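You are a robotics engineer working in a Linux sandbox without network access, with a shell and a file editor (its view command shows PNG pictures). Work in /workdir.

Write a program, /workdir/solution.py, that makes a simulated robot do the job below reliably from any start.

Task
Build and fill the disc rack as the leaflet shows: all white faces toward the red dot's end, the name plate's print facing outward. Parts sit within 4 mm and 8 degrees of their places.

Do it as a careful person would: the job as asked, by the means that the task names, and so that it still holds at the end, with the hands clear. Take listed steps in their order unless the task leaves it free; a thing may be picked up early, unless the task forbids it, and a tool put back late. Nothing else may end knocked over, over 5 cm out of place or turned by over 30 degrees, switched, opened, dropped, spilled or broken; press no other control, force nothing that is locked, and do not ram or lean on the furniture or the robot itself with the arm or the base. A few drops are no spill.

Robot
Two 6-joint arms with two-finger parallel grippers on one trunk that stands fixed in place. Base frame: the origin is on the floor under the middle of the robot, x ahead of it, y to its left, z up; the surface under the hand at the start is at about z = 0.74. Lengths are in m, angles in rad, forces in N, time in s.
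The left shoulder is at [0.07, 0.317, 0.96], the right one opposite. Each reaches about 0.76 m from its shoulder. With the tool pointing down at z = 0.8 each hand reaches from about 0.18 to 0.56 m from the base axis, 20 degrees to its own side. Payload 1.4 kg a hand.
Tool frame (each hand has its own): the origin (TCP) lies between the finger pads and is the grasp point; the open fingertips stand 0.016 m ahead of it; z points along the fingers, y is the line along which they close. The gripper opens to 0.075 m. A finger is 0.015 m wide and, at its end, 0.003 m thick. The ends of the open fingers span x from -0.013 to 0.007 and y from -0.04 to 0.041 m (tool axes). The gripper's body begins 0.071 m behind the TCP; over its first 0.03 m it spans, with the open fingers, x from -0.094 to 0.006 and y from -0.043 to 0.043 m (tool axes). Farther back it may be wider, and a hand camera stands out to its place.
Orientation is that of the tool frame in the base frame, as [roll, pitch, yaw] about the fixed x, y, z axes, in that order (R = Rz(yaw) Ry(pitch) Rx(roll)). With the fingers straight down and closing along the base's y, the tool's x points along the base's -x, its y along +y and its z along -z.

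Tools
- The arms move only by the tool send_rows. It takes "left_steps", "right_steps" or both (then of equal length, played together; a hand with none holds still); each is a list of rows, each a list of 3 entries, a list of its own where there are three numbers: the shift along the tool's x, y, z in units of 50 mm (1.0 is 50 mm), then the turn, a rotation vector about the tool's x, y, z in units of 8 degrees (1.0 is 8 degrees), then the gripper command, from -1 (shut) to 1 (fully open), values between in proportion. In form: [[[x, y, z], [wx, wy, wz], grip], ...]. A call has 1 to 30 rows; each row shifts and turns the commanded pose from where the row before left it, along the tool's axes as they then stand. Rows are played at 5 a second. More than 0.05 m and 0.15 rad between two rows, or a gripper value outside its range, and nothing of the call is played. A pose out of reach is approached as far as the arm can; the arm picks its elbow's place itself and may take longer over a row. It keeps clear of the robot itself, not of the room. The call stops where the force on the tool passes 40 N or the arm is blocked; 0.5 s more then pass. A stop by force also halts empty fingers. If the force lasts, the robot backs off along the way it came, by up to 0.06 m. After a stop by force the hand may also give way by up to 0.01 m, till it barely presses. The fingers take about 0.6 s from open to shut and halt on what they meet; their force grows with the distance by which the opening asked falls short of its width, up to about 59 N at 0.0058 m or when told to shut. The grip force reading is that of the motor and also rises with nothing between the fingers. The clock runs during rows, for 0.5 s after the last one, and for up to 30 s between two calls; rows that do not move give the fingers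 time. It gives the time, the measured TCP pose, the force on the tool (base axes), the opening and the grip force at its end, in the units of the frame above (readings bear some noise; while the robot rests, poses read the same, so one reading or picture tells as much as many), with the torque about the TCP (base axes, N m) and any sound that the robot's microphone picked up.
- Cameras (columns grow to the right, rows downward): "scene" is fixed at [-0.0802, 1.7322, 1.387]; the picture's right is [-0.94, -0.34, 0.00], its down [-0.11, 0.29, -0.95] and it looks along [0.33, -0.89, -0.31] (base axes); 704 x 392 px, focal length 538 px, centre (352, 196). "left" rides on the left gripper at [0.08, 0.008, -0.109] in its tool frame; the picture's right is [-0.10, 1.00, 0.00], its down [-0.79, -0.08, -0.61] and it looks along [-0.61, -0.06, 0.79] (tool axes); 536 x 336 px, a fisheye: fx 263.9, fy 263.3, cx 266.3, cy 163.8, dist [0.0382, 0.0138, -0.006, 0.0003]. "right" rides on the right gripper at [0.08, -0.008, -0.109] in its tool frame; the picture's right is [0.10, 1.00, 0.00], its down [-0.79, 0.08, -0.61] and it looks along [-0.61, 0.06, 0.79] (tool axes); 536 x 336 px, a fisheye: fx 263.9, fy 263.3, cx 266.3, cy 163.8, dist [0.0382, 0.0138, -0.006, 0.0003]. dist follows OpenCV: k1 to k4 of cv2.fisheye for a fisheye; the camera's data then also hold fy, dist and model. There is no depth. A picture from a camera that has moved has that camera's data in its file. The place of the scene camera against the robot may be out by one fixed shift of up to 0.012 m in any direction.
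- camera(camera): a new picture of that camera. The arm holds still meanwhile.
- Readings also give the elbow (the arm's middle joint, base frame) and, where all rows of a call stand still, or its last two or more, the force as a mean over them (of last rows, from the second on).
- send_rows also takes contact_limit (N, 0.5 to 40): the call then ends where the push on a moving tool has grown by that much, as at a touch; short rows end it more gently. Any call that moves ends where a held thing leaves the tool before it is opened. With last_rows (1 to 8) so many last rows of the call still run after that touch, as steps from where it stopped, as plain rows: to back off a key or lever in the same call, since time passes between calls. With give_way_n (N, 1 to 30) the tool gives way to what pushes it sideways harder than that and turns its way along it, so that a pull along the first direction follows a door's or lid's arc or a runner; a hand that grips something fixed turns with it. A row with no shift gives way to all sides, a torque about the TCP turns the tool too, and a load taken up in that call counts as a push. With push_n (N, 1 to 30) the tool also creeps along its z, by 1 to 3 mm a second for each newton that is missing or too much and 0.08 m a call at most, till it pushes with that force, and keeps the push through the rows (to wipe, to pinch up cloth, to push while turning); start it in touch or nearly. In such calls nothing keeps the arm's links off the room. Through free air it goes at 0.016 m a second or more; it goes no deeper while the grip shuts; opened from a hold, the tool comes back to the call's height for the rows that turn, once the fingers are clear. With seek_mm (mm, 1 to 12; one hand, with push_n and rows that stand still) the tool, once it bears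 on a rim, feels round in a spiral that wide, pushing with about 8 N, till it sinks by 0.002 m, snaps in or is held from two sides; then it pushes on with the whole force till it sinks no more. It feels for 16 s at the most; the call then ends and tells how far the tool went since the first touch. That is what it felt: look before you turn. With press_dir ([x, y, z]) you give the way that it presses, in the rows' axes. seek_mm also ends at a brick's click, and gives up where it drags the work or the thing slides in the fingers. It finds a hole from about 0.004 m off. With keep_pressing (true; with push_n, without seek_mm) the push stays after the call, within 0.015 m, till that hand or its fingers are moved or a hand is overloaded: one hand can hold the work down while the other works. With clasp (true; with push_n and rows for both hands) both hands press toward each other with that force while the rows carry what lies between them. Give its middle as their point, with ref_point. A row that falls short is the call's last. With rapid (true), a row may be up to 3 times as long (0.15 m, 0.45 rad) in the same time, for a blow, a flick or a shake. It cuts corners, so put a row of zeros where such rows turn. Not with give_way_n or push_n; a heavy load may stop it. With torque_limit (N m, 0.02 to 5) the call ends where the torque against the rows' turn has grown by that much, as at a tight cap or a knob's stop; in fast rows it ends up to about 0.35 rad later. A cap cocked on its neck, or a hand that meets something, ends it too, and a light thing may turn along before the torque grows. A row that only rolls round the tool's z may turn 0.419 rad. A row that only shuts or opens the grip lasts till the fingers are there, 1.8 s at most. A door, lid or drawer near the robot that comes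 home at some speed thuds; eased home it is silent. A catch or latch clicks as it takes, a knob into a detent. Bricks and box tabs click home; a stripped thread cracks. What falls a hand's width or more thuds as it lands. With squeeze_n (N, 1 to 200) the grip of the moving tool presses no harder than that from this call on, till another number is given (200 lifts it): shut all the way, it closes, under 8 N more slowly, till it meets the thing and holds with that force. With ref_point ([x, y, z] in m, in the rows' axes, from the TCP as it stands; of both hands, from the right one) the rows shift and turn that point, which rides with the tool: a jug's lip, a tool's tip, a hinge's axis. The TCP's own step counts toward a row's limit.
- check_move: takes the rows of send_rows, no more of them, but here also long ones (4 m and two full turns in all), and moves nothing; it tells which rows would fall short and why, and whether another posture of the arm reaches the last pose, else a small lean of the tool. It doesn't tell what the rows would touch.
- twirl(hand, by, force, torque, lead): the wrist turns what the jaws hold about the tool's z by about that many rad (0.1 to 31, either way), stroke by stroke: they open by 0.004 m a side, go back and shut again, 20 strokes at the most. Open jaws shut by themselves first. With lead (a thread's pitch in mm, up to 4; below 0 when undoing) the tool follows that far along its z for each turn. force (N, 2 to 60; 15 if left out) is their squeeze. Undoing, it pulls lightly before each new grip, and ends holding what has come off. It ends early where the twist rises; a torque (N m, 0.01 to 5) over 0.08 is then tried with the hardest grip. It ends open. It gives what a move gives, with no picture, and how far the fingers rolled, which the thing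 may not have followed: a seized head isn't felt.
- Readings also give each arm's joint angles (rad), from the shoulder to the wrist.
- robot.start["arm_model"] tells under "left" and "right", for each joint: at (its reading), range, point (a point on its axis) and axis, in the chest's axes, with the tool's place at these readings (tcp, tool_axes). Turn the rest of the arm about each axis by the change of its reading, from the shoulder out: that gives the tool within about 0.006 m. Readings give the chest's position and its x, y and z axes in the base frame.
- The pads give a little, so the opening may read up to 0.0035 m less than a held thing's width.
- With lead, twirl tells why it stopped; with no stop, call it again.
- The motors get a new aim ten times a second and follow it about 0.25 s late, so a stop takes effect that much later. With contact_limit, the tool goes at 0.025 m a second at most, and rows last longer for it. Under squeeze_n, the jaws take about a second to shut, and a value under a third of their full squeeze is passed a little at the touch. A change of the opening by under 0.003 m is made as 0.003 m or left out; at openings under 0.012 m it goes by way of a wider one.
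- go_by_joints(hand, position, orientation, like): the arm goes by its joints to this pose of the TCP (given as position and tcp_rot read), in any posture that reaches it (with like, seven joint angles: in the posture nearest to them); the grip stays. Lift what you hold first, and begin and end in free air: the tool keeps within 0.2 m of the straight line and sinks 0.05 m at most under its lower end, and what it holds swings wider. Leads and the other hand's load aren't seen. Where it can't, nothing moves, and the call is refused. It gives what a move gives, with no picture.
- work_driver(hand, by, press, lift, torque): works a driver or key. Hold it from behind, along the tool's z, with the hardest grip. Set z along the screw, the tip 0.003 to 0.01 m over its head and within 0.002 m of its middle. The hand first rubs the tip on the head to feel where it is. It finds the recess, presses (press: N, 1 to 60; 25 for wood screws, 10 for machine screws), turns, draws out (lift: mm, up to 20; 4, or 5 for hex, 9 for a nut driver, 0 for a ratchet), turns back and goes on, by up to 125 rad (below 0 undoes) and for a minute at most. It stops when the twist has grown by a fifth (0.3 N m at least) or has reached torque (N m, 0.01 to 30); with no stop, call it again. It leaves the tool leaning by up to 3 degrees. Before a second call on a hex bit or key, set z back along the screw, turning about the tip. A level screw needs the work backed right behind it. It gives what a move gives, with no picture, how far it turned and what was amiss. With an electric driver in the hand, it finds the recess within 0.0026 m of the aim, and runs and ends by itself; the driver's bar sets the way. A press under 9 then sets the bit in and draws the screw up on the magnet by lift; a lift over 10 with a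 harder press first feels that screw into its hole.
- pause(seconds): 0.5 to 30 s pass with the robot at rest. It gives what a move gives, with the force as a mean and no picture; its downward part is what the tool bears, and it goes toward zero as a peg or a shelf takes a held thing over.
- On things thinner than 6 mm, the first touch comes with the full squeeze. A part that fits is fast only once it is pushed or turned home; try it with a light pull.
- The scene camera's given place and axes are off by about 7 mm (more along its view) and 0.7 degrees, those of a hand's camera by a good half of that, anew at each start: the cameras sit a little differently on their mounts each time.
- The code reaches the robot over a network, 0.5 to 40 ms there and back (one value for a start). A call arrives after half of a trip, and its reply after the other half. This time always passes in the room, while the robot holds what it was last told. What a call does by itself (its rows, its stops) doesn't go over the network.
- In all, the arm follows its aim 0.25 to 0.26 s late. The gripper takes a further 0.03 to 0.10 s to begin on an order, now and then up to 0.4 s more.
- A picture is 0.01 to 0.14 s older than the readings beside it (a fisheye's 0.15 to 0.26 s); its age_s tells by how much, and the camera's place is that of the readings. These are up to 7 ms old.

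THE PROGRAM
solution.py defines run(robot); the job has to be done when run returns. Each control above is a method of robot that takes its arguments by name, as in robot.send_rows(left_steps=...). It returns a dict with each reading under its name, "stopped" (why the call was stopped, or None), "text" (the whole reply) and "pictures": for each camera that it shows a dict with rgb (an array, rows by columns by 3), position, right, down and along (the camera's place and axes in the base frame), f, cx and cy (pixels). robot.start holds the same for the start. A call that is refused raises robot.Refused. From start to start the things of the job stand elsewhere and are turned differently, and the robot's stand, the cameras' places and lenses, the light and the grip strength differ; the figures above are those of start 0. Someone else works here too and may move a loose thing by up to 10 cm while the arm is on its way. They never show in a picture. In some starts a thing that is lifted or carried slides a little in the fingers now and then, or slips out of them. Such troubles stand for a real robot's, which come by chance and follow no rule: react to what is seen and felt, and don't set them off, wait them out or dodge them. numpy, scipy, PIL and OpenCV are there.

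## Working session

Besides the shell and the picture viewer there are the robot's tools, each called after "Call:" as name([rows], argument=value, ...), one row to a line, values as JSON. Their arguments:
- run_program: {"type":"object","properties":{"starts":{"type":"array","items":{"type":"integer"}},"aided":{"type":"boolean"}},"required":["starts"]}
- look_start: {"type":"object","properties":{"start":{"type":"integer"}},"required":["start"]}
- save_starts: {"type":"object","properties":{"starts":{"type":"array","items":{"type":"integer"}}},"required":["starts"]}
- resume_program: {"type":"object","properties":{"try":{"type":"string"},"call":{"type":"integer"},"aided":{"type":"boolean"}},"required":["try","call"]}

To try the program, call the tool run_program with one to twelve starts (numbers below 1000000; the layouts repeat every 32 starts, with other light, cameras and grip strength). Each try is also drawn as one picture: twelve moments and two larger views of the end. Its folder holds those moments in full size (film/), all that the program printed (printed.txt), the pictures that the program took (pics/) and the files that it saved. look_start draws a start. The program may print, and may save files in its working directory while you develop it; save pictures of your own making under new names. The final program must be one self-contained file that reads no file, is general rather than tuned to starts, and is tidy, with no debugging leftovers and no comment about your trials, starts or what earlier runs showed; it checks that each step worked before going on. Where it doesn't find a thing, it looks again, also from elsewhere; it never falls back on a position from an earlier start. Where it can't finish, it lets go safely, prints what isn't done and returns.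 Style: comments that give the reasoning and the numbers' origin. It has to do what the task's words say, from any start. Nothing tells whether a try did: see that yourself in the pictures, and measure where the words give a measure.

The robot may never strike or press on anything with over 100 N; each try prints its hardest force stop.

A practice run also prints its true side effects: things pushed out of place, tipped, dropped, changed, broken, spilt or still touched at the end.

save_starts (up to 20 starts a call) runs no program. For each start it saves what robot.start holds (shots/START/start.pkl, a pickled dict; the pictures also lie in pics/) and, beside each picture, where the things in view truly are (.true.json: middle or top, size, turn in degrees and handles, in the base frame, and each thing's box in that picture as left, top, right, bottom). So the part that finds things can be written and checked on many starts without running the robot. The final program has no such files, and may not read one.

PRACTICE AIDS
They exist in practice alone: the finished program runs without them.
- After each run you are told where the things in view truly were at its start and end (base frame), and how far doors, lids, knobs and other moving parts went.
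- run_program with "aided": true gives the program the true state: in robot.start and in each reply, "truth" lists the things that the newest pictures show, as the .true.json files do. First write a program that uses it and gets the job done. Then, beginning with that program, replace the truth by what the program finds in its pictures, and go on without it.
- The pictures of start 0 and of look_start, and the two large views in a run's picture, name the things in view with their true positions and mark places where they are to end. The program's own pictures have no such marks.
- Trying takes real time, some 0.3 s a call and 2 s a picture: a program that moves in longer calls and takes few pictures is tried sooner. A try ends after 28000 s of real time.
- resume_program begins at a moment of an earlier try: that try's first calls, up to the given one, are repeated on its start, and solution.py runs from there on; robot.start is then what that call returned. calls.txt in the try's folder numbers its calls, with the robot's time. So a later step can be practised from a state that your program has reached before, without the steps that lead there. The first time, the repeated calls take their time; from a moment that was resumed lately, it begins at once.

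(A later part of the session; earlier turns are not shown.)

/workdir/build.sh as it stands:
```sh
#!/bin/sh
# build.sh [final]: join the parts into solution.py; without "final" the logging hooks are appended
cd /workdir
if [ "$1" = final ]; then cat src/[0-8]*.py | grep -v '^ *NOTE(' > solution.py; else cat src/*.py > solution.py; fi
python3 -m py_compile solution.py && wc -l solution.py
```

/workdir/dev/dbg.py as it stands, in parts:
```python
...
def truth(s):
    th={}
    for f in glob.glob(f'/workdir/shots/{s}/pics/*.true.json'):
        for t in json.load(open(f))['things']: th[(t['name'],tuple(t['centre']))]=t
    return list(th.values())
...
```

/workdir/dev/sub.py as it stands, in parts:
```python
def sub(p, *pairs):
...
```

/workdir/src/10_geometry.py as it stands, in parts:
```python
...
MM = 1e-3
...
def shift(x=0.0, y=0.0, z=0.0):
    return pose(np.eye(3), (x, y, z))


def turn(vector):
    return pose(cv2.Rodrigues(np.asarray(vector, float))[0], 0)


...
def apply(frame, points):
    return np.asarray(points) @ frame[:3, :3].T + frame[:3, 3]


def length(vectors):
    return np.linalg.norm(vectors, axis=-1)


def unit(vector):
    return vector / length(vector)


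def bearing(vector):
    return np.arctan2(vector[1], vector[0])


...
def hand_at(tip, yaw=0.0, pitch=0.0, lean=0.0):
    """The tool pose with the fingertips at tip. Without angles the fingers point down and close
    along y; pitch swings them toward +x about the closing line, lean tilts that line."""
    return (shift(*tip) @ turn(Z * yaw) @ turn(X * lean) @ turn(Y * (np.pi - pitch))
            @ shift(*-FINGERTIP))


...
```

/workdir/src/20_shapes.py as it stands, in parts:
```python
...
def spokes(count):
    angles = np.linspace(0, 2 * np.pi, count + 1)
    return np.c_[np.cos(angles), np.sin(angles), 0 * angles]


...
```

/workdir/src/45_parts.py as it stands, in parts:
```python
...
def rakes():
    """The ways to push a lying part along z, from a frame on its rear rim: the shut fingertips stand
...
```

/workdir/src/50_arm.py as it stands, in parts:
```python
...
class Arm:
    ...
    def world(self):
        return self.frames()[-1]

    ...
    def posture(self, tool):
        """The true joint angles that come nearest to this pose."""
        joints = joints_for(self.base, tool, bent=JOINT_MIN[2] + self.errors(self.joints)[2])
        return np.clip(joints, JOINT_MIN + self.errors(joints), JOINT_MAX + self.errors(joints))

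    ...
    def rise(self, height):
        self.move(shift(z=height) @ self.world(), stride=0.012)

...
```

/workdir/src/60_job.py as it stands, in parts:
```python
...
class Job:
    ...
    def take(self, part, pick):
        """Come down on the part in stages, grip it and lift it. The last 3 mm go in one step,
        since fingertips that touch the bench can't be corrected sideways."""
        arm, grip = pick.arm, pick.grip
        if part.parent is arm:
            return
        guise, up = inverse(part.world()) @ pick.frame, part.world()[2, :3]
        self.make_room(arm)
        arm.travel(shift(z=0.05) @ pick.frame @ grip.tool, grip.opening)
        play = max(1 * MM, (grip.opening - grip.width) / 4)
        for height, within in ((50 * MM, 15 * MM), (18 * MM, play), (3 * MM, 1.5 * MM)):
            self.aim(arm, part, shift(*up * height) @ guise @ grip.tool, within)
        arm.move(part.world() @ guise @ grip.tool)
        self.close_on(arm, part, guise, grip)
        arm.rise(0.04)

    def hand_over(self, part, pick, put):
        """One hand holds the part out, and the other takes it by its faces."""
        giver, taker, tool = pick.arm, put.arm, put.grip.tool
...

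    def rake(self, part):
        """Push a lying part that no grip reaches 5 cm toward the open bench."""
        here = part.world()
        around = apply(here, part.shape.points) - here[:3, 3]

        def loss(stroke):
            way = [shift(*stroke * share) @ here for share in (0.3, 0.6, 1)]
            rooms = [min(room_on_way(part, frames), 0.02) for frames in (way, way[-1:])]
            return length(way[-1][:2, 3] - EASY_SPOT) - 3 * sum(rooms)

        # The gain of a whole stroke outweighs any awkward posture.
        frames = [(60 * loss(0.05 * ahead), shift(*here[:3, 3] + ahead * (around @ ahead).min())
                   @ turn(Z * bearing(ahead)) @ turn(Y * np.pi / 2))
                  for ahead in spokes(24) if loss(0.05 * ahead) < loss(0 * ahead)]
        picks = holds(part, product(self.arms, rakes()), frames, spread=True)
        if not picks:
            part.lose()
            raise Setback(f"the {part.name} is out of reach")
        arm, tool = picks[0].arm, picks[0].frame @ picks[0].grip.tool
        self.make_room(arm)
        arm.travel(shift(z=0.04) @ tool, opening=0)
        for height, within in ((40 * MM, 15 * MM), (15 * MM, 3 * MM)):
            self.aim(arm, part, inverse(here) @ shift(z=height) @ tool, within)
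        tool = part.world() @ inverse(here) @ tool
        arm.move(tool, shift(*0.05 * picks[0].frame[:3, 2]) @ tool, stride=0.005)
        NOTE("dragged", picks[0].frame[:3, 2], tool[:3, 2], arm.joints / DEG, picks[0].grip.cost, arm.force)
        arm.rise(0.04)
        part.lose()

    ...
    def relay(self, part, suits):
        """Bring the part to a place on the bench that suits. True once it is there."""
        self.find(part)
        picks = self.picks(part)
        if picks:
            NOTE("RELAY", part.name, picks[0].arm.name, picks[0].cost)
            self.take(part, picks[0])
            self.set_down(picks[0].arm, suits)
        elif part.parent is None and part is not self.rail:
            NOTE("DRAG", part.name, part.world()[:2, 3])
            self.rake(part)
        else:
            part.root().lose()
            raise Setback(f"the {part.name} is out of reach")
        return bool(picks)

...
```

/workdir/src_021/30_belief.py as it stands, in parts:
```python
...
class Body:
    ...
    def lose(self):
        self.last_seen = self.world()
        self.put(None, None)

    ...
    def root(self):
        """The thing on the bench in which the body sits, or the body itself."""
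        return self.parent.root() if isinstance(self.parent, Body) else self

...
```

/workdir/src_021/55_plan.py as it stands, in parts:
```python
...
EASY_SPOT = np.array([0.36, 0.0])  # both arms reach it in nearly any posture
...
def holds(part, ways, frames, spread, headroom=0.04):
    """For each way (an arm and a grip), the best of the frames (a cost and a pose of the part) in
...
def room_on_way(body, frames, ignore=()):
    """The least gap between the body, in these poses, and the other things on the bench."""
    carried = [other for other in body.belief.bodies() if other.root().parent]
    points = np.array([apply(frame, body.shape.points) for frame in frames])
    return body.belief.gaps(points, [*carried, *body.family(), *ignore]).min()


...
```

```bash
cd /workdir && cat src/45_parts.py src/30_belief.py; cat dev/dry.py dev/dry2.sh
```

```text
# ---------------------------------------------------------------------------------------------
# The parts and the ways to hold them. Costs are in units of a radian of awkward posture.
# ---------------------------------------------------------------------------------------------

# The places in the plinth's frame, as the leaflet shows them: the rail on the pegs, and the name
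# plate 9 mm deep in its slot with the print outward.
RAIL_SEAT = shift(0, 18 * MM, 28 * MM)
PLATE_SEAT = shift(0, -42 * MM, 34 * MM) @ turn(-Z * np.pi / 2)
# The places in the rail's frame. The half turn brings a disc's white face (+x) round to the red dot (-x).
DIVIDER_SEATS = [shift(x * MM, 0, 27 * MM) for x in POCKETS]
DISC_SEATS = [shift(x * MM, 0, 41 * MM) @ turn(Z * np.pi) for x in GAPS]


class Grip:
    """The tool's pose in the part's frame, the part's width between the pads, and the opening
    with which the fingers come."""

    def __init__(self, tool, width, opening, cost):
        self.tool, self.width, self.opening, self.cost = tool, width, opening, cost


PITCHES = np.arange(-25, 51, 5) * DEG


def top_grips(size, bite, aside=0.0, pitches=PITCHES, cost=0.0):
    """By the faces, from the edge that is to be on top."""
    tip = Y * aside + Z * (size[2] / 2 - bite)
    return [Grip(hand_at(tip, yaw, pitch), size[0], size[0] + 19 * MM, cost + abs(pitch - 5 * DEG))
            for yaw in (-np.pi / 2, np.pi / 2) for pitch in pitches]


def edge_grips(size, ahead, back):
    """Across a part that lies on either face, this far back from its middle, with the lower corner
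    of the fingertips 1 mm over the bench. The hand points along ahead and down, and so leaves the
    part ahead of it free for the other hand."""
    width = abs(np.cross(X, ahead)) @ size
    return [Grip(pose(np.c_[ahead, np.cross(up, ahead), up], -up * size[0] / 2)
                 @ hand_at((-back, 0, (1 + 4.5 * np.sin(pitch)) * MM), 0, pitch),
                 width, width + 20 * MM, abs(pitch - 20 * DEG))
            for up in (X, -X) for pitch in np.arange(15, 46, 5) * DEG]


def rakes():
    """The ways to push a lying part along z, from a frame on its rear rim: the shut fingertips stand
    9 mm behind it, and come over the part or from a side. With the wrist rolled the camera is out of
    the way, so the hand can lie flatter and reaches 7 cm farther than in a grip."""
    return [Grip(turn(-Y * np.pi / 2) @ hand_at(-9 * MM * X, np.pi + yaw, pitch)
                 @ shift(*FINGERTIP) @ turn(Z * roll) @ shift(*-FINGERTIP),
                 0, 0, abs(pitch - 30 * DEG) + 0.3 * abs(yaw))
            for yaw in np.arange(-75, 76, 25) * DEG for pitch in np.array([20, 35, 45, 55, 62]) * DEG
            for roll in (0, -np.pi / 2, np.pi / 2)]


class Part(Body):
    """A thing that is to be put in. Its symmetries are the turns that leave it as it is.
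    While it is held, grip tells how, and gripped is its true pose in the hand."""

    def __init__(self, belief, name, shape, symmetries, grips):
        super().__init__(belief, name, shape)
        self.symmetries, self.grips = symmetries, grips
        self.grip = self.gripped = None


def make_rail(belief):
    """The fingers go into the two pockets beside the middle one, so they close along the rail and
    the camera sees both pegs. The more upright the hand, the farther back its heel must stay.
    Where only one end is in reach, its end stop serves to fetch the rail."""
    grips = [Grip(turn(Z * np.pi / 2) @ hand_at(tip * MM, 0, pitch), 30 * MM, 34 * MM, abs(pitch - 12 * DEG))
             for pitch in PITCHES[2:]
             for tip in [X * max(-8, 8 * (pitch / (22 * DEG) - 1)) + Z * (10 if pitch >= 0 else 13)]]
    for stop in top_grips(np.array([8.6, 30, 2 * 47.6]) * MM, 16 * MM, cost=2):
        grips.append(Grip(shift(79 * MM) @ stop.tool, stop.width, stop.opening, stop.cost))
    return Part(belief, "rail", Rail(), [shift(), turn(Z * np.pi)], grips)


def make_divider(belief, number):
    shape = Slab((8, 30, 42), bevel=0.7)
    return Part(belief, f"divider no. {number}", shape, [turn(axis * np.pi) for axis in (0 * X, X, Y, Z)],
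                top_grips(shape.size, 13 * MM) + edge_grips(shape.size, Z, 8 * MM))


def make_disc(belief, number):
    """A seated disc stands only 15 mm over the dividers; a slanting hand has to bite less deep."""
    grips = (top_grips(Disc.size, 13 * MM, pitches=[0]) + top_grips(Disc.size, 9 * MM, pitches=[0], cost=0.5)
             + edge_grips(Disc.size, Z, 0))
    return Part(belief, f"disc no. {number}", Disc(), [turn(X * spin * DEG) for spin in range(0, 360, 10)], grips)


def make_plate(belief):
    """The grips near the ends leave room for the other hand."""
    shape = Plate()
    grips = top_grips(shape.size, 11 * MM)
    for end in (-1, 1):
        grips += top_grips(shape.size, 11 * MM, end * 25 * MM, cost=0.3) + edge_grips(shape.size, Y * end, 28 * MM)
    return Part(belief, "name plate", shape, [shift()], grips)


# ---------------------------------------------------------------------------------------------
# What is believed: the places of all things and the errors of the arms, with one covariance
# ---------------------------------------------------------------------------------------------

def doubt(shifts, turns):
    """Standard deviations of a pose along and about its own axes, from mm and degrees."""
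    return np.r_[np.ones(3) * shifts * MM, np.ones(3) * turns * DEG]


# The bench ahead of the robot, in cells that are small enough for a disc to cover several.
CELL = 0.02
BENCH = np.dstack([*np.mgrid[:40, -40:40] * CELL, np.full((40, 80), TABLE)])


class Belief:
    """Its members are bodies and arms. Each owns some slots of the covariance, and has a state
    and a method that corrects this state by a step in those slots."""

    def __init__(self):
        self.members = []
        self.covariance = np.zeros((0, 0))
        self.bare = np.zeros(BENCH.shape[:2], bool)  # where plain wood was seen last

    def enrol(self, member, deviations):
        member.belief = self
        member.slots = len(self.covariance) + np.arange(len(deviations))
        self.covariance = block_diag(self.covariance, np.diag(np.square(deviations)))
        self.members.append(member)

    def loosen(self, slots, deviations, kept=1.0):
        """Keep this share of the slots' old errors, and add new ones."""
        self.covariance[:, slots] *= kept
        self.covariance.T[:, slots] *= kept
        self.covariance[slots, slots] += np.square(deviations)

    def save(self):
        return [member.state for member in self.members], self.covariance.copy()

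    def restore(self, saved, step=None):
        self.covariance = saved[1].copy()
        for member, state in zip(self.members, saved[0]):
            member.state = state
            if step is not None and state is not None:
                member.correct(step[member.slots])

    def bodies(self):
        return [m for m in self.members if isinstance(m, Body) and m.known()]

    def gaps(self, points, ignore):
        """How far each point is from the nearest known thing, up to 4 cm."""
        return np.min([body.shape.gaps(apply(inverse(body.world()), points))
                       for body in self.bodies() if body not in ignore], 0)

    def unhidden(self, points, eye, ignore=()):
        """Which points no known thing hides from the eye."""
        shown = np.ones(len(points), bool)
        for body in self.bodies():
            into = inverse(body.world())
            local, local_eye = apply(into, points), apply(into, eye)
            for solid in body.shape.solids * (body not in ignore):
                if solid.heights(local_eye).max() > 8 * MM:  # else it is the camera's own housing
                    shown[shown] = ~solid.hides(local[shown], local_eye, body.shape.grown * MM)
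        return shown


class Body:
    """A rigid thing. Its state is its pose in its parent (an arm, a body, or None for the room),
    or None while it is lost. Its sockets are the places (a parent and a pose) in which it may sit."""

    def __init__(self, belief, name, shape):
        self.name, self.shape = name, shape
        self.parent = self.state = self.last_seen = None
        self.sockets, self.fallen = [], False
        belief.enrol(self, np.zeros(6))

    def put(self, parent, state, deviations=0.0):
        self.parent, self.state = parent, state
        self.belief.loosen(self.slots, deviations, kept=0.0)

    def lose(self):
        self.last_seen = self.world()
        self.put(None, None)

    def loosen(self, deviations):
        self.belief.loosen(self.slots, deviations)

    def may_have_slid(self, shift_mm, turn_degrees):
        """Add doubt in the ways in which a thing on the bench can move. A disc has no turn."""
        up = abs(self.world()[2, :3])
        self.loosen(doubt(shift_mm * (1 - up), turn_degrees * up * (not isinstance(self.shape, Disc))))

    def correct(self, step):
        self.state = self.state @ shift(*step[:3]) @ turn(step[3:])

    def known(self):
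        return self.state is not None and (not isinstance(self.parent, Body) or self.parent.known())

    def world(self):
        return self.state if self.parent is None else self.parent.world() @ self.state

    def twists(self):
        """How each slot of the belief moves the body: speed at the base's origin, then spin."""
        frame = self.world()
        axes = frame[:3, :3]
        twists = self.parent.twists() if self.parent else np.zeros((6, len(self.belief.covariance)))
        twists[:, self.slots] = np.block([[axes, np.cross(frame[:3, 3], axes.T).T], [0 * axes, axes]])
        return twists

    def root(self):
        """The thing on the bench in which the body sits, or the body itself."""
        return self.parent.root() if isinstance(self.parent, Body) else self

    def family(self):
        """The body with all that sits in it."""
        return [self] + [member for child in self.belief.bodies() if child.parent is self
                         for member in child.family()]


"""kinematic dry run of the job on saved layouts: perfect arms, no pictures"""
from dbg import *
import traceback
S=load(); from sol import *
V='-v' in sys.argv
KD=pickle.load(open('/workdir/dev/discs.pkl','rb'))
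LF={18:(.712,-.155,-136),4:(.741,.248,-89),6:(.65,.17,-89),7:(.65,.175,-87),8:(.62,.14,-92),9:(.553,.247,-82),10:(.629,.188,-97),11:(.732,.287,-89),13:(.758,.069,-94),17:(.64,.06,-88),20:(.731,.177,-84),3:(.691,.252,-88)}
LAST=[0]
S.NOTE=lambda *a:(LAST.__setitem__(0,a) or V and a[0]=='dragged' or V and a[0]=='PLAN' or a[0] in('DRAG','RELAY','PULL') or a[0]=='PLAN' and (max(a[3],a[5])>1.5 or a[4]=='right')) and print('   ',*[brief(S,x) if getattr(x,'shape',0)==(4,4) else np.round(x,2) if not isinstance(x,str) else x for x in a])
class Rob:
    Refused=ValueError
    def __init__(s,d):
        s.start=d; s.d=dict(d); s.T={h:pose(Rotation.from_euler('xyz',d[h+'_tcp_rot']).as_matrix(),d[h+'_position']) for h in('left','right')}; s.w={'left':0,'right':0}; s.t=0; s.n=0; s.worst={}
    def camera(s,camera): s.n+=1; return dict(pictures={camera:{'x':1}})
    def send_rows(s,**k):
        for h in s.T:
            rows=k.get(h+'_steps',[]); assert len(rows)<=30
            for p,w,g in rows:
                assert np.isfinite([p,w]).all() and length(p)<=1 and length(w)*8*DEG<=.15 and -1<=g<=1
                s.T[h]=s.T[h]@shift(*np.array(p)*.05)@turn(np.array(w)*8*DEG); s.t+=.2
                o=(g+1)/2*.075; s.w[h]*=o<s.w[h]; s.d[h+'_opening']=max(o,s.w[h])
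            s.d[h+'_position']=s.T[h][:3,3]; s.d[h+'_tcp_rot']=Rotation.from_matrix(s.T[h][:3,:3]).as_euler('xyz')
        s.t+=.5; return dict(s.d,stopped=None)
class FV(View):
    def __init__(s,camera,picture): s.camera=camera; s.belief=camera.belief; s.picture=PIC; s.size=np.array([536,336])
    def fit(s,*a,**k): return .9
    support=fit
    def sees(s,p): return s.shows(p[None,:3,3]+.01*Z,.5)[0]
    def sightings(s,shape):
        if shape is not Disc: return [p for n,p in W.items() if n==type(shape).__name__.lower() and s.sees(p)]
        return [p for p in W['discs'] if s.sees(p) and s.belief.gaps(p[None,:3,3]+.005*Z,[])[0]>0]
    def recognise(s,b,places,sockets=()):
        if places and V: print('     found',b.name,places[0][:2,3])
        if places: b.put(None,places[0]@(Disc.stances[int(places[0][0,3]*1e3)%2] if 'disc' in b.name else shift())); return .9
    def chart(s): s.belief.bare|=s.shows(BENCH,.55)
    def ink(s,p): return 1,1
    def confirms(s,p): return True
S.View=FV
co=Job.close_on
def close_on(self,arm,part,guise,grip):
    arm.robot.w[arm.name]=grip.width-.001; p=part.world()[:2,3]
    if part in self.discs and part.parent is None: W['discs']=[d for d in W['discs'] if length(d[:2,3]-p)>.02]
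    return co(self,arm,part,guise,grip)
Job.close_on=close_on
dr=Job.rake
def drag(self,disc):
    p=disc.world()[:2,3]; dr(self,disc); q=p+.06*LAST[0][1][:2]
    W['discs']=[d for d in W['discs'] if length(d[:2,3]-p)>.02]+[shift(*(p+.65*(q-p)),.74)]
Job.rake=drag
ro=Arm.route
def route(self,goal):
    P=ro(self,goal); c=self.clearance(P,self.opening,load=self.load()).min(); sl=self.slack(goal)
    if c<-.002 or sl<-.02: print('    route',self.name,getattr(self.load(),'name',''),'clear %.3f slack %.2f'%(c,sl),self.world()[:3,3],goal[:3,3])
    return P
Arm.route=route
for s in [int(a) for a in sys.argv[1:] if a!='-v'] or range(22):
    d=pickle.load(open(f'/workdir/shots/{s}/start.pkl','rb')); tr=truth(s); PIC=d['pictures']['left']
    th=lambda n:[shift(*t['centre'][:2],.74)@turn(Z*t['yaw']*DEG) for t in tr if t['name']==n]
    W=dict(plinth=th('rack plinth')[0],rail=th('rack rail')[0],holder=th('name plate')[0]@shift(y=-.0675),discs=th('show disc'),leaflet=shift(*LF[s][:2],.74)@turn(Z*LF[s][2]*DEG) if s in LF else shift(.75,.25,.74)@turn(-Z*1.57))
    rng=np.random.default_rng(s)
    if s in KD: W['discs']=[shift(*p,.74) for p in KD[s]]
    while len(W['discs'])<8:
        p=shift(rng.uniform(.25,.6),rng.uniform(-.35,-.2),.74)
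        if min(length(p[:2,3]-q[:2,3]) for q in W['discs'])>.08: W['discs'].append(p)
    r=Rob(d); t=time.time()
    try: S.run(r); e=''
    except Setback as x: e=str(x)
    except Exception: e=traceback.format_exc()[-500:]
    print(s,'%.0fs %d pictures, cpu %.0f'%(r.t,r.n,time.time()-t),e)
(python dry.py 18 0 1 2 3 4 5 6 7 8 9 > /tmp/a 2>&1 & python dry.py 10 11 12 13 14 15 16 17 19 20 21 > /tmp/b 2>&1; wait); cat /tmp/a /tmp/b | cut -c1-130 | uniq | sed 's/ pictures.*//; s/^  */;/' | awk '/^[0-9]/{print $0 s; s=""; next}{s=s $0}'
```

```bash
cd /workdir && cat src/40_vision.py src/90_dev.py
```

```text
# ---------------------------------------------------------------------------------------------
# Seeing
# ---------------------------------------------------------------------------------------------

# From log red, green and blue to brightness and two colour contrasts. Red against green gets the
# most weight: it parts the plinth from the pale wood and hardly changes in a shadow.
CONTRASTS = np.float32([[0.35, 2.5, 0], [0.45, -2.5, 0.8], [0.2, 0, -0.8]])
FAINT, CLEAR = 0.03, 0.12  # log contrast a pixel: wood grain stays below the first
GAMMA = 2.2


def edge_strength(slopes, one_way):
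    return np.where(one_way, np.maximum(slopes[..., 0], 0), length(slopes))


class View:
    """One picture of a hand camera."""

    def __init__(self, camera, picture):
        self.camera, self.belief, self.picture = camera, camera.belief, picture
        self.rgb = np.float32(picture["rgb"])
        self.size = np.array(self.rgb.shape[1::-1])
        # The lens blurs light, not pixel values, so an edge is at its true place only in
        # linear light. The rough search can do with a softer picture.
        self.light = cv2.GaussianBlur((self.rgb / 255) ** GAMMA, (0, 0), 0.6)
        soft = np.log(cv2.GaussianBlur(self.rgb, (0, 0), 1.1) + 12) @ CONTRASTS
        self.slopes = [cv2.Sobel(soft, -1, 1, 0) / 8, cv2.Sobel(soft, -1, 0, 1) / 8]
        for slope in self.slopes:
            slope[[0, -1]] = slope[:, [0, -1]] = 0

    def pixels(self, points):
        """OpenCV's fisheye model. The given centre counts from the corner of the first pixel."""
        lens = self.picture
        local = apply(inverse(self.camera.world()), points)
        aside = length(local[..., :2])[..., None] + 1e-12
        angle = np.arctan2(aside, local[..., 2:])
        bent = angle * np.polyval([*lens["dist"][::-1], 1], np.minimum(angle, 1.6) ** 2)
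        return (local[..., :2] * bent / aside * (lens["f"], lens["fy"])
                + (lens["cx"] - 0.5, lens["cy"] - 0.5))

    def frames(self, points):
        """Which points are inside the picture, whose corners are black."""
        offsets = abs(self.pixels(points) - self.size / 2)
        return (offsets < self.size / 2 - 5).all(-1) & (length(offsets) < 0.53 * self.size[0])

    def shows(self, points, within=np.inf):
        """Which points are inside the picture, not hidden, and no farther away than this."""
        eye = self.camera.world()[:3, 3]
        shown = self.frames(points) & (length(points - eye) < within)
        shown[shown] = self.belief.unhidden(points[shown], eye)
        return shown

    def overlooks(self, body):
        """Whether the body is so plainly in view that a failed fit means it is gone."""
        points = apply(body.world(), body.shape.points[::10])
        eye = self.camera.world()[:3, 3]
        shown = self.frames(points) & (length(points - eye) < 0.45)
        return (shown & self.belief.unhidden(points, eye, body.family())).mean() > 0.8

    def colours(self, points):
        pixels = np.float32(self.pixels(points))
        return cv2.remap(self.rgb, pixels[..., 0], pixels[..., 1], cv2.INTER_LINEAR)

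    def samples(self, bodies):
        """The edge samples that ought to show, and how the belief's slots move their pixels."""
        eye = self.camera.world()[:3, 3]
        rows, owners = [], []
        for index, body in enumerate(bodies):
            frame = body.world()
            edges = body.shape.edges(apply(inverse(frame), eye)).reshape(-1, 3, 3) @ frame[:3, :3].T
            edges[:, 0] += frame[:3, 3]
            rows.append(edges)
            owners += [index] * len(edges)
        rows = np.vstack(rows)
        shown = (self.frames if isinstance(bodies[0].shape, Hand) else self.shows)(rows[:, 0])
        points, stretch, bright = rows[shown].transpose(1, 0, 2)
        owners = np.array(owners)[shown]
        pixels = self.pixels(points)
        lens = np.stack([self.pixels(points + 1e-5 * axis) - pixels for axis in (X, Y, Z)], 2) / 1e-5
        along = np.einsum("nij,nj->ni", lens, stretch)
        normals = along[:, ::-1] * (-1, 1) / (length(along)[:, None] + 1e-9)
        normals[np.einsum("ni,nij,nj->n", normals, lens, bright) < 0] *= -1
        twists = np.array([body.twists() for body in bodies]) - self.camera.twists()
        motion = np.concatenate([lens, np.cross(points[:, None], lens)], 2) @ twists[owners]
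        # Samples nearer together than 4 pixels tell the same thing twice.
        return SimpleNamespace(pixels=pixels, normals=normals, one_way=bright.any(1), motion=motion,
                               weights=np.minimum(length(along) / 4, 1), owners=owners)

    def nearest_edges(self, samples, reach):
        """For each sample: how far along its normal the likeliest edge is, and how clear (0 to 1)."""
        steps = np.arange(-reach - 1, reach + 1.1, 0.5)
        points = samples.pixels[:, None] + steps[:, None] * samples.normals[:, None]
        aside = (samples.normals[:, ::-1] * (-1, 1))[:, None]
        light = sum(cv2.remap(self.light, np.float32(points + k * aside), None, cv2.INTER_CUBIC,
                              borderMode=cv2.BORDER_REPLICATE) for k in (-1, 0, 1)) / 3
        slopes = (light[:, 2:] - light[:, :-2]) / (light.mean(1, keepdims=True) + 0.01)
        strength = edge_strength(slopes @ CONTRASTS / GAMMA, samples.one_way[:, None])
        before, here, after = strength[:, :-2], strength[:, 1:-1], strength[:, 2:]
        peaks = here * ((here >= before) & (here > after) & (here > FAINT))
        offsets = steps[2:-2] + 0.25 * (before - after) / np.minimum(before - 2 * here + after, -1e-9)
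        best = np.arange(len(peaks)), (peaks * np.exp(-(steps[2:-2] / reach) ** 2)).argmax(1)
        return np.where(peaks[best] > 0, offsets[best], reach), np.minimum(peaks[best] / CLEAR, 1)

    def support(self, bodies):
        """The share of the bodies' edges that the picture has within a pixel of their place."""
        samples = self.samples(bodies)
        if samples.weights.sum() < 5:
            return 0.0
        offsets, clarity = self.nearest_edges(samples, 2)
        return np.average((abs(offsets) < 1) * clarity, weights=samples.weights)

    def rough_step(self, samples, root, reach):
        """Try many plausible changes of the belief (in standard deviations: columns of root) and
        give the one that lays the samples best on edges. The three changes that move the pixels
        most are scanned in a grid up to reach pixels; the best hits are then varied in all six."""
        picked = slice(None, None, 1 + len(samples.pixels) // 300)
        pixels, normals, weights = samples.pixels[picked], samples.normals[picked], samples.weights[picked]
        motion = (samples.motion[picked] @ root).reshape(2 * len(pixels), -1)
        squares, modes = np.linalg.eigh(motion.T @ motion / len(pixels))
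        sizes, modes = np.sqrt(abs(squares[::-1][:6])) + 1e-6, modes.T[::-1][:6]

        def best_of(trials):
            moved = pixels + (trials @ (motion @ modes.T).T).reshape(len(trials), -1, 2)
            columns, rows = np.clip(moved.round().astype(int), 0, self.size - 1).transpose(2, 0, 1)
            slopes = sum(self.slopes[k][rows, columns] * np.float32(normals[:, k, None]) for k in (0, 1))
            hits = np.minimum(edge_strength(slopes, samples.one_way[picked]) / CLEAR, 1)
            merit = hits @ weights / weights.sum() - 0.004 * (trials ** 2).sum(1)
            return trials[np.argsort(-merit)[:25]]

        counts = (np.minimum(3.2 * sizes[:3], (reach, reach, reach / 2)) / 2).astype(int)
        grid = np.array(list(product(*(range(-n, n + 1) for n in counts), [0], [0], [0])))
        best = best_of(2 * grid / sizes)
        chance = np.random.default_rng(0)
        for spread in (2.0, 1.2, 0.7):
            noise = chance.normal(size=(30, *best.shape)) * np.minimum(spread / sizes, 0.7)
            best = best_of(np.vstack([best, *(best + noise)]))
        return best[0] @ modes

    def fit(self, bodies, need=0.5, reach=30):
        """Correct the belief so that the bodies' edges lie on those of the picture (an iterated
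        Kalman update). Gives their support; if that is under need, nothing changes and it gives 0."""
        saved = self.belief.save()
        values, vectors = np.linalg.eigh(self.belief.covariance)
        root = (vectors * np.sqrt(abs(values)))[:, values > 1e-14]
        step = None
        for radius in (None, 4, 3, 2, 2):
            samples = self.samples(bodies)
            if samples.weights.sum() < 5:
                self.belief.restore(saved)
                return 0.0
            if radius is None:
                step = self.rough_step(samples, root, reach)
            else:
                offsets, clarity = self.nearest_edges(samples, radius)
                effect = np.einsum("ni,nij->nj", samples.normals, samples.motion) @ root
                wanted = offsets + effect @ step
                # An edge is found to half a pixel. The models' own errors don't average out,
                # so a picture counts as 100 samples at most.
                trust = clarity * samples.weights * min(1, 100 / samples.weights.sum()) / 0.5 ** 2
                for _ in range(4):
                    weights = trust / (1 + ((wanted - effect @ step) / (0.3 * radius)) ** 2)
                    information = np.eye(len(step)) + effect.T @ (effect * weights[:, None])
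                    step = np.linalg.solve(information, effect.T @ (weights * wanted))
            self.belief.restore(saved, root @ step)
        support = self.support(bodies)
        if support < need:
            self.belief.restore(saved)
            return 0.0
        self.belief.covariance = root @ np.linalg.solve(information, root.T)
        return support

    def chart(self):
        """Note where the bench is bare, so that nothing is put down on a thing or past its edge."""
        shown = self.shows(BENCH, within=0.55)
        tint = tints(self.colours(BENCH), shown)
        self.belief.bare[shown] = np.maximum(tint["grey"], tint["red"])[shown] < 0.5

    def sightings(self, shape):
        """Level poses where a plan view of the picture has the shape's pattern, best first."""
        cell, cells = 2.5 * MM, 400
        corner = self.camera.world()[:2, 3] - cell * cells / 2
        plan = np.dstack([*(np.mgrid[:cells, :cells] * cell + corner[:, None, None]),
                          np.full((cells, cells), TABLE)])
        for body in self.belief.bodies():
            if body.shape.deck:
                plan[body.shape.gaps(apply(inverse(body.world()), plan)) < 1 * MM, 2] += body.shape.deck * MM
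        tops = plan + Z * shape.height * MM
        shown = self.shows(tops, shape.sight * MM)
        tint = np.float32((tints(self.colours(tops), shown)[shape.tint] - 0.5) * shown)
        merits = []
        for yaw in shape.yaws:
            half = int(length(shape.outside).max() * MM / cell) + 8
            pattern = np.zeros((2 * half + 1, 2 * half + 1), np.float32)
            for points, sign in ((shape.inside, 1), (shape.outside, -1)):
                spots = (points @ turn(Z * yaw * DEG)[:2, :2].T * MM / cell).round().astype(int)
                np.add.at(pattern, tuple(spots.T + half), sign / len(points))
            merits.append(cv2.filter2D(tint, -1, pattern, borderType=cv2.BORDER_CONSTANT))
        merit, yaws = np.max(merits, 0), np.argmax(merits, 0)
        found = []
        while len(found) < shape.rivals and merit.max() > shape.likeness:
            spot = np.unravel_index(merit.argmax(), merit.shape)
            found.append(shift(*plan[spot]) @ turn(Z * shape.yaws[yaws[spot]] * DEG))
            merit[length(plan - plan[spot]) < shape.apart * MM] = 0
        return found

    def tone(self, body, points_mm, rank=0.5):
        """The median log colour (or another quantile) of a body at those of these points that
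        show; NaN if none does."""
        points = apply(body.world(), np.array(points_mm) * MM)
        points = points[self.shows(points)]
        if not len(points):
            return np.full(3, np.nan)
        return np.log(np.quantile(self.colours(points[None])[0], rank, axis=0) + 8)

    def wooden(self, body, points_mm):
        """Of those of these points around a body that show, the share that has a warm colour."""
        points = apply(body.world(), np.array(points_mm) * MM)
        shown = self.shows(points)
        return (warm(self.colours(points[None])[0]) & shown).sum() / max(shown.sum(), 1)

    def ink(self, plate):
        """How much darker than its margin the band of print is, on the face that the camera sees
        (NaN at a grazing angle), and whether that is the face believed to bear the print."""
        toward = unit(apply(inverse(plate.world()), self.camera.world()[:3, 3]))[0]
        ink, blank = (self.tone(plate, np.insert(band, 0, 2 * np.sign(toward), 1), rank=0.25)[0]
                      for band in (Plate.ink, Plate.blank))
        return blank - ink if abs(toward) > 0.2 else np.nan, toward > 0

    def confirms(self, body):
        """A thing can't be where another one is. And edges hardly tell which way round the
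        plinth, a disc or the name plate lies, but colours do."""
        frame = body.world()
        if self.belief.gaps(frame[None, :3, 3], body.family())[0] < 0:
            return False
        if isinstance(body.shape, Plinth):
            red, green, _ = (self.tone(body, 3 * spokes(8) + (-123, -36, 28))
                             - self.tone(body, 13 * spokes(8) + (-123, -36, 28)))
            return red - green > 0.3
        if isinstance(body.shape, Leaflet):  # the wall has a straight foot too, but no ends
            return all(self.wooden(body, np.insert(end, 2, 0, 1)) > 0.6 for end in Leaflet.ends)
        if isinstance(body.shape, Disc) and body.parent is None:
            # A face is plain, bluer than wood, and has wood around it, unlike the discs printed
            # on the leaflet. Half a circle could be the end of a round bar.
            up, ring = np.sign(frame[2, 0]), np.roll(spokes(16), 1, 1)
            face = np.vstack([7 * ring, 14 * ring]) + 5 * up * X
            contrast = self.tone(body, face, rank=0.5 - 0.35 * up) - self.tone(body, 38 * ring)
            return ((contrast.mean() + 0.15) * up > 0 and contrast[2] > contrast[0]
                    and self.wooden(body, 38 * ring) > 0.6 and self.frames(apply(frame, 22 * MM * ring)).all())
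        if isinstance(body.shape, Disc):  # in the rack only its rim shows
            rim = np.roll(22.3 * spokes(48), 1, 1)
            return (self.wooden(body, rim + 2.5 * X) < 0.5
                    and (self.tone(body, rim + 2.5 * X) - self.tone(body, rim - 2.5 * X)).mean() > 0.3)
        if isinstance(body.shape, Slab) and body.parent is None:  # the holder has corners too
            face = np.insert(patch(span(0, 16), span(0, 16)), 0, np.sign(frame[2, 0]) * body.shape.height / 2, 1)
            if self.wooden(body, face) < 0.5:
                return False
        if isinstance(body.shape, Plate):
            # A plate that falls tips over its long edge, so its ends keep their sides.
            ink, printed = self.ink(body)
            same_ends = body.last_seen is None or frame[:3, 1] @ body.last_seen[:3, 1] > 0
            return same_ends and not (ink < 0.25 if printed else ink > 0.25)
        return True

    def recognise(self, body, places, sockets=()):
        """Fit the body at each of these places, in every stance, and in each of these sockets.
        Keep the best fit, if it is good enough."""
        before = self.belief.save()
        best, outcome = 0.0, (None, before)
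        for parent, state in [(None, place @ stance) for place in places
                              for stance in body.shape.stances] + list(sockets):
            if parent:
                body.put(parent, state, doubt(0.4, 1))
            else:
                body.put(None, state, doubt(3, 4) * body.fallen)  # it may have landed on something
                body.may_have_slid(40, 10)
            support = self.fit(body.family(), need=body.shape.proof, reach=12)
            if support > best and self.confirms(body):
                best, outcome = support, (parent, self.belief.save())
            self.belief.restore(before)
        body.parent = outcome[0]
        self.belief.restore(outcome[1])
        return best


def warm(colours):
    """Wood has a log ratio of red to blue of about 0.5; paper and paint stay under 0.15 in any cast."""
    return np.log((colours[..., 0] + 8) / (colours[..., 2] + 8)) > 0.25


def tints(colours, shown):
    """How far (0 to 1) each cell of a plan view has each tint. Colours are taken against the
    bench's, which is the commonest warm one, so the light and the camera's cast drop out."""
    logs = np.log(colours + 8)
    wood = shown & warm(colours)
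    logs = logs - (np.median(logs[wood], 0) if wood.any() else 0)
    bright = logs.mean(2)

    def ramp(values, low, high):
        return np.clip((values - low) / (high - low), 0, 1)

    grey = np.maximum(ramp(logs[..., 2] - logs[..., 0], 0.12, 0.32), ramp(-bright, 1.1, 1.5))
    return {"red": ramp(logs[..., 0] - logs[..., 1], 0.1, 0.25),
            "grey": grey,
            "slate": grey * ramp(-bright, 0.1, 0.4),
            "shade": ramp(cv2.blur(bright, (9, 9)) - bright, -0.4, 0.4),
            "edge": ramp(length(np.dstack(np.gradient(logs @ CONTRASTS, axis=(0, 1)))), FAINT, CLEAR)}




# ---- development hooks
import sys, os, time, pickle, traceback
sys.path.insert(0, '/workdir/dev')
import dbg
_S = SimpleNamespace(turn_of=turn_of, DEG=DEG)
_G = SimpleNamespace(n=0, view=None, t=0.0, calls=0, log=None, fits=[])
def NOTE(*a):
    f = lambda x: (dbg.brief(_S, x) if x.shape == (4, 4) else x.round(2)) if isinstance(x, np.ndarray) else round(float(x), 2) if isinstance(x, float) else x
    if _G.log: print(f'{_G.t:.0f}s c{_G.calls} p{_G.n}', *map(f, a), ' '.join(_G.fits), file=_G.log, flush=True)
    _G.fits = []
def _flush():
    if _G.view is not None:
        cv2.imwrite(f'ov/{_G.n:03d}.jpg', dbg.overlay(_G.view, text=f'{_G.n} {_G.t:.0f}s'), [1, 85]); _G.view = None
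_init = Job.__init__
def _i(self, robot):
    _G.job = self; _init(self, robot); self.belief.job = self
Job.__init__ = _i
_view, _send, _fit, _run = Arm.view, Arm.send, View.fit, run
def _v(self, picture=None, **k):
    _flush(); v = _view(self, picture, **k); _G.n += 1; _G.calls += picture is None; _G.view = v
    pickle.dump((self, v.picture), open(f'ov/{_G.n:03d}.pkl', 'wb')); return v
def _s(self, rows, **k):
    _flush(); r = _send(self, rows, **k); _G.t = r['time_s']; _G.calls += (len(rows) + 29) // 30
    print(f'{_G.t:.1f} c{_G.calls}', self.name, len(rows), k, dbg.brief(_S, self.reading)[:3], (self.joints / DEG).round(1), self.force, round(self.opening * 1e3, 1), file=_G.moves, flush=True)
    if r['stopped']: NOTE('STOPPED', r['stopped'])
    return r
def _f(self, bodies, *a, **k):
    r = _fit(self, bodies, *a, **k); _G.fits.append(f'{bodies[0].name[:3]}:{r:.2f}'); return r
Arm.__getstate__ = lambda s: {k: v for k, v in s.__dict__.items() if k != 'robot'}
def run(robot):
    import types
    m = types.ModuleType('sol'); m.__dict__.update(globals()); sys.modules['sol'] = m
    for c in list(globals().values()):
        if isinstance(c, type) and c.__module__ == Setback.__module__ and c is not Setback: c.__module__ = 'sol'
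    Arm.view, Arm.send, View.fit = _v, _s, _f
    os.makedirs('ov', exist_ok=True); _G.log = open('log.txt', 'w'); _G.moves = open('moves.txt', 'w'); t = time.time()
    try: _run(robot)
    except Exception: NOTE(traceback.format_exc()); print(traceback.format_exc().splitlines()[-1])
    _flush(); print(f'robot {_G.t:.0f}s, real {time.time() - t:.0f}s, cpu {time.process_time():.0f}s, {_G.n} pictures')
```

```bash
cd /workdir/dev && python dry.py -v 7 2>&1 | tail -30; python - <<'E'
from dbg import *
for s in range(22):
    tr=truth(s)
    p=[t for t in tr if t['name']=='name plate']
    q=[t for t in tr if t['name']=='rack plinth']
    print(s,[ (np.round(t['centre'][:2],3),round(t['yaw'])) for t in p+q])
E
```

```text
    PLAN disc no. 5 right 0.1 left 0.18 12 1
    PLAN disc no. 6 right 0.12 left 0.18 5 1
    PLAN disc no. 1 right 0.35 left 0.17 7 1
    PLAN disc no. 4 right 0.56 left 0.16 16 1
    PLAN disc no. 7 right 0.34 left 0.15 7 1
Trying again, as the name plate is out of reach.
     found holder [0.53  0.507]
Trying again, as the name plate is out of reach.
     found holder [0.53  0.507]
Trying again, as the name plate is out of reach.
     found holder [0.53  0.507]
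Trying again, as the name plate is out of reach.
     found holder [0.53  0.507]
Trying again, as the name plate is out of reach.
     found holder [0.53  0.507]
Trying again, as the name plate is out of reach.
     found holder [0.53  0.507]
Trying again, as the name plate is out of reach.
     found holder [0.53  0.507]
Trying again, as the name plate is out of reach.
     found holder [0.53  0.507]
Trying again, as the name plate is out of reach.
     found holder [0.53  0.507]
Trying again, as the name plate is out of reach.
     found holder [0.53  0.507]
Trying again, as the name plate is out of reach.
     found holder [0.53  0.507]
Giving up, as the name plate is out of reach.
Not put in: name plate.
7 615s 187 pictures, cpu 36 
0 [(array([0.521, 0.592]), -52), (array([0.496, 0.232]), -103)]
1 [(array([0.528, 0.516]), -79), (array([0.491, 0.236]), -102)]
2 [(array([0.506, 0.534]), -96), (array([0.457, 0.213]), -93)]
3 [(array([0.47 , 0.489]), -96), (array([0.566, 0.237]), -101)]
4 [(array([0.559, 0.513]), -80), (array([0.618, 0.208]), -104)]
5 [(array([0.563, 0.535]), -76), (array([0.504, 0.235]), 91)]
6 [(array([0.55 , 0.453]), -92), (array([0.461, 0.171]), -93)]
7 [(array([0.596, 0.522]), -77), (array([0.505, 0.232]), 93)]
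8 [(array([0.558, 0.417]), -77), (array([0.516, 0.105]), -86)]
9 [(array([0.455, 0.52 ]), -72), (array([0.422, 0.23 ]), -91)]
10 [(array([0.487, 0.469]), -98), (array([0.513, 0.17 ]), -95)]
11 [(array([0.52 , 0.535]), -102), (array([0.575, 0.28 ]), -90)]
12 [(array([0.418, 0.597]), -72), (array([0.48 , 0.303]), 80)]
13 [(array([0.513, 0.386]), -74), (array([0.655, 0.172]), -92)]
14 [(array([0.488, 0.562]), -72), (array([0.508, 0.211]), -107)]
15 [(array([0.588, 0.404]), -105), (array([0.52, 0.16]), -94)]
16 [(array([0.451, 0.472]), -79), (array([0.493, 0.187]), -104)]
17 [(array([0.556, 0.379]), -99), (array([0.458, 0.109]), -75)]
18 [(array([0.644, 0.064]), -136), (array([ 0.625, -0.082]), 46)]
19 [(array([0.534, 0.413]), -88), (array([0.565, 0.102]), 90)]
20 [(array([0.548, 0.442]), -84), (array([0.603, 0.171]), -97)]
21 [(array([0.519, 0.405]), -120), (array([0.498, 0.107]), 89)]
```

```bash
cd /workdir && ls runs | tr '\n' ' ' | cut -c1-2500; echo; head -3 runs/021*/moves.txt | head -8; python3 - <<'E'
import glob,re,numpy as np
R=[]
for f in glob.glob('/workdir/runs/0[12]*/moves.txt')+glob.glob('/workdir/runs/0[12]*/*/moves.txt'):
    for l in open(f):
        a=re.findall(r'\[([^\]]*)\]',l)
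        if len(a)>=3:
            try:
                j=np.array(a[-2].split(),float); F=np.array(a[-1].split(),float)
                if len(j)==6: R.append((j[2],np.linalg.norm(F)))
            except: pass
R=np.array(R); print(len(R))
for lo,hi in [(0,15),(15,18),(18,21),(21,24),(24,27),(27,30),(30,35),(35,45),(45,60),(60,180)]:
    m=(R[:,0]>=lo)&(R[:,0]<hi)
    if m.any(): print(lo,hi,m.sum(),np.percentile(R[m,1],[50,90,99,100]).round(1))
E
```

```text
015_start1 015_start16 015_start3 016_start0 016_start10 016_start11 016_start12 016_start14 016_start15 016_start2 016_start21 016_start33 016_start35 016_start48 016_start5 017_start13 017_start20 018_start11 018_start12 018_start32 018_start36 018_start38 018_start39 018_start40 018_start41 018_start45 018_start49 018_start51 018_start52 019_start49 020_start49 021_start50 021_start67 021_start68 021_start70 021_start71 021_start72 021_start73 021_start74 021_start75 021_start77 021_start81 021_start84 022_start84 023_start104 023_start105 023_start114 023_start116 023_start99 024_start104 

==> runs/021_start50/moves.txt <==
3.0 c1 right 10 {} [ 302.2 -402.3  976.1] [-22.5   7.7  83.5  89.    0.1  -2.3] [-2.3  0.9 -1.8] 75.0
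5.3 c2 left 9 {} [413.3 291.6 950.4] [-1.3 33.5 55.1 96.3 -0.2 -1.6] [-4.9  0.4 -2. ] 14.4
6.3 c3 left 2 {} [413.4 291.7 950.3] [-1.2 33.6 55.1 96.3 -0.2 -1.6] [-5.5 -0.8 -1.8] 14.4

==> runs/021_start67/moves.txt <==
1.8 c1 right 4 {} [ 302.4 -402.   975.3] [-22.3   7.5  83.8  88.6   0.2  -2.6] [-2.5  0.5 -2.2] 75.0
5.3 c2 left 15 {} [415.7 291.8 939.1] [-1.1 33.8 57.2 93.6  0.3 -0.7] [-6.8 -0.4 -2.1] 15.0
16749
0 15 70 [ 5.7 29.  35.  35.2]
15 18 30 [ 7.7 11.1 15.5 16.7]
18 21 44 [ 8.1 12.  14.5 14.9]
21 24 37 [ 8.2 11.3 12.5 12.8]
24 27 50 [ 9.2 13.  14.  14.1]
27 30 114 [ 8.4 12.3 15.8 16.8]
30 35 598 [ 7.5 11.2 13.8 19.9]
35 45 1947 [ 5.5 10.1 13.5 32.6]
45 60 3260 [ 4.3  8.5 11.8 20.1]
60 180 10599 [ 3.2  6.  11.2 38.3]
```

```bash
cd /workdir/dev && cat sub.py && python - <<'E'
from sub import sub
sub('src/60_job.py',
('    def rake(self, part):','        picks = holds(part, product(self.arms, rakes()), frames, spread=True)'),
'''    def rake(self, part):
        """Push a part that no grip reaches toward the open bench, with a stroke of 5 cm. The name
        plate is pushed toward the middle of its holder, and takes that along by some 3 cm."""
        here = part.world()
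        around = apply(here, part.shape.points) - here[:3, 3]
        ways = [unit((part.parent.world() - here)[:3, 3] * (X + Y))] if part.parent else spokes(24)

        def loss(stroke):
            way = [shift(*stroke * share) @ here for share in (0.3, 0.6, 1)]
            rooms = [min(room_on_way(part, frames), 0.02) for frames in (way, way[-1:])]
            return length(way[-1][:2, 3] - EASY_SPOT) - 3 * sum(rooms)

        # The gain of a whole stroke outweighs any awkward posture. The slanting fingers have to
        # start the farther back, the taller the part is.
        frames = [(60 * loss(0.05 * ahead), shift(*here[:3, 3] + ahead * (around @ (ahead - Z / 2)).min())
                   @ turn(Z * bearing(ahead)) @ turn(Y * np.pi / 2))
                  for ahead in ways if loss(0.05 * ahead) < loss(0 * ahead)]
''',
'''        arm.rise(0.04)
        part.lose()

    def tow''','''        arm.rise(0.04)
        part.root().lose()

    def tow''',
'''        if not picks:
            part.lose()
''','''        if not picks:
            part.root().lose()
''',
'elif part.parent is None and part is not self.rail:','elif part is self.plate or (part.parent is None and part is not self.rail):')
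sub('src/45_parts.py','hand_at(-9 * MM * X','hand_at(-7 * MM * X','    9 mm behind it','    7 mm behind it','to push a lying part along z','to push a part along z')
E
grep -n "def rake" -A36 ../src/60_job.py | sed -n 14,24p
```

```text
def sub(p, *pairs):
    p='/workdir/'+p; s=open(p).read()
    for a,b in zip(pairs[::2],pairs[1::2]):
        if isinstance(a,tuple):
            assert s.count(a[0])==1,(p,a[0],s.count(a[0]))
            i=s.index(a[0]); j=s.index(a[1],i) if a[1] else len(s); s=s[:i]+b+s[j:]
        else:
            assert s.count(a)==1,(p,a,s.count(a)); s=s.replace(a,b)
    open(p,'w').write(s)
319-        # start the farther back, the taller the part is.
320-        frames = [(60 * loss(0.05 * ahead), shift(*here[:3, 3] + ahead * (around @ (ahead - Z / 2)).min())
321-                   @ turn(Z * bearing(ahead)) @ turn(Y * np.pi / 2))
322-                  for ahead in ways if loss(0.05 * ahead) < loss(0 * ahead)]
323-        picks = holds(part, product(self.arms, rakes()), frames, spread=True)
324-        if not picks:
325-            part.root().lose()
326-            raise Setback(f"the {part.name} is out of reach")
327-        arm, tool = picks[0].arm, picks[0].frame @ picks[0].grip.tool
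328-        self.make_room(arm)
329-        arm.travel(shift(z=0.04) @ tool, opening=0)
```

```bash
cd /workdir/dev && python - <<'E'
from sub import sub
sub('dev/dry.py','''    W['discs']=[d for d in W['discs'] if length(d[:2,3]-p)>.02]+[shift''','''    if disc is self.plate: W['holder']=shift(*.5*(q-p))@W['holder']; return
    W['discs']=[d for d in W['discs'] if length(d[:2,3]-p)>.02]+[shift''')
E
cd .. && ./build.sh && cd dev && python dry.py -v 7 2>&1 | tail -6; cat ../exp/drop.py; cat lg.sh f.sh
```

```text
1871 solution.py
    PLAN disc no. 7 right 0.34 left 0.15 7 1
    DRAG name plate [0.6  0.52]
    dragged [-0.97 -0.22  0.  ] [ 0.56  0.13 -0.82] [24.47 50.45 70.59 23.81  6.55  9.43] 0.09 [ 0.  -0.1  0.1]
     found holder [0.501 0.5  ]
    PLAN name plate left 1.62 left 0.51 21 21
7 637s 188 pictures, cpu 30 

_travel = Arm.travel
def _t(self, goal, opening=None):
    part = self.load()
    if not hasattr(_G, 'rng'):
        _G.rng = np.random.default_rng(int(abs(self.robot.start['left_position'][0]) * 1e4))
        _G.drops = DROPS(_G.rng)
    if part and part.name in _G.drops:
        _G.drops.remove(part.name)
        way = self.route(goal); share = _G.rng.uniform(0.05, 1)
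        self.move(*way[:1 + int(share * len(way))], stride=0.045)
        NOTE('DROP', part.name, share, part.world())
        print('dropped', part.name, 'at', part.world()[:3, 3].round(2))
        self.asked_opening = self.opening + 0.01; self.send([shift()] * 2)
        self.move(opening=0, rest=3)
    _travel(self, goal, opening)
Arm.travel = _t
#!/bin/bash
# lg.sh run pattern width
for d in /workdir/runs/$1*; do echo "== $(basename $d)"; grep -E "$2" $d/log.txt | sed 's/  */ /g; s/\[ /[/g' | cut -c1-${3:-130}; done
#!/bin/bash
# f.sh run from to file width
sed 's/  */ /g; s/\[ /[/g' /workdir/runs/*$1/${4:-log}.txt | awk -v a=$2 -v b=$3 '$1+0>=a && $1+0<=b' | cut -c1-${5:-140}
```

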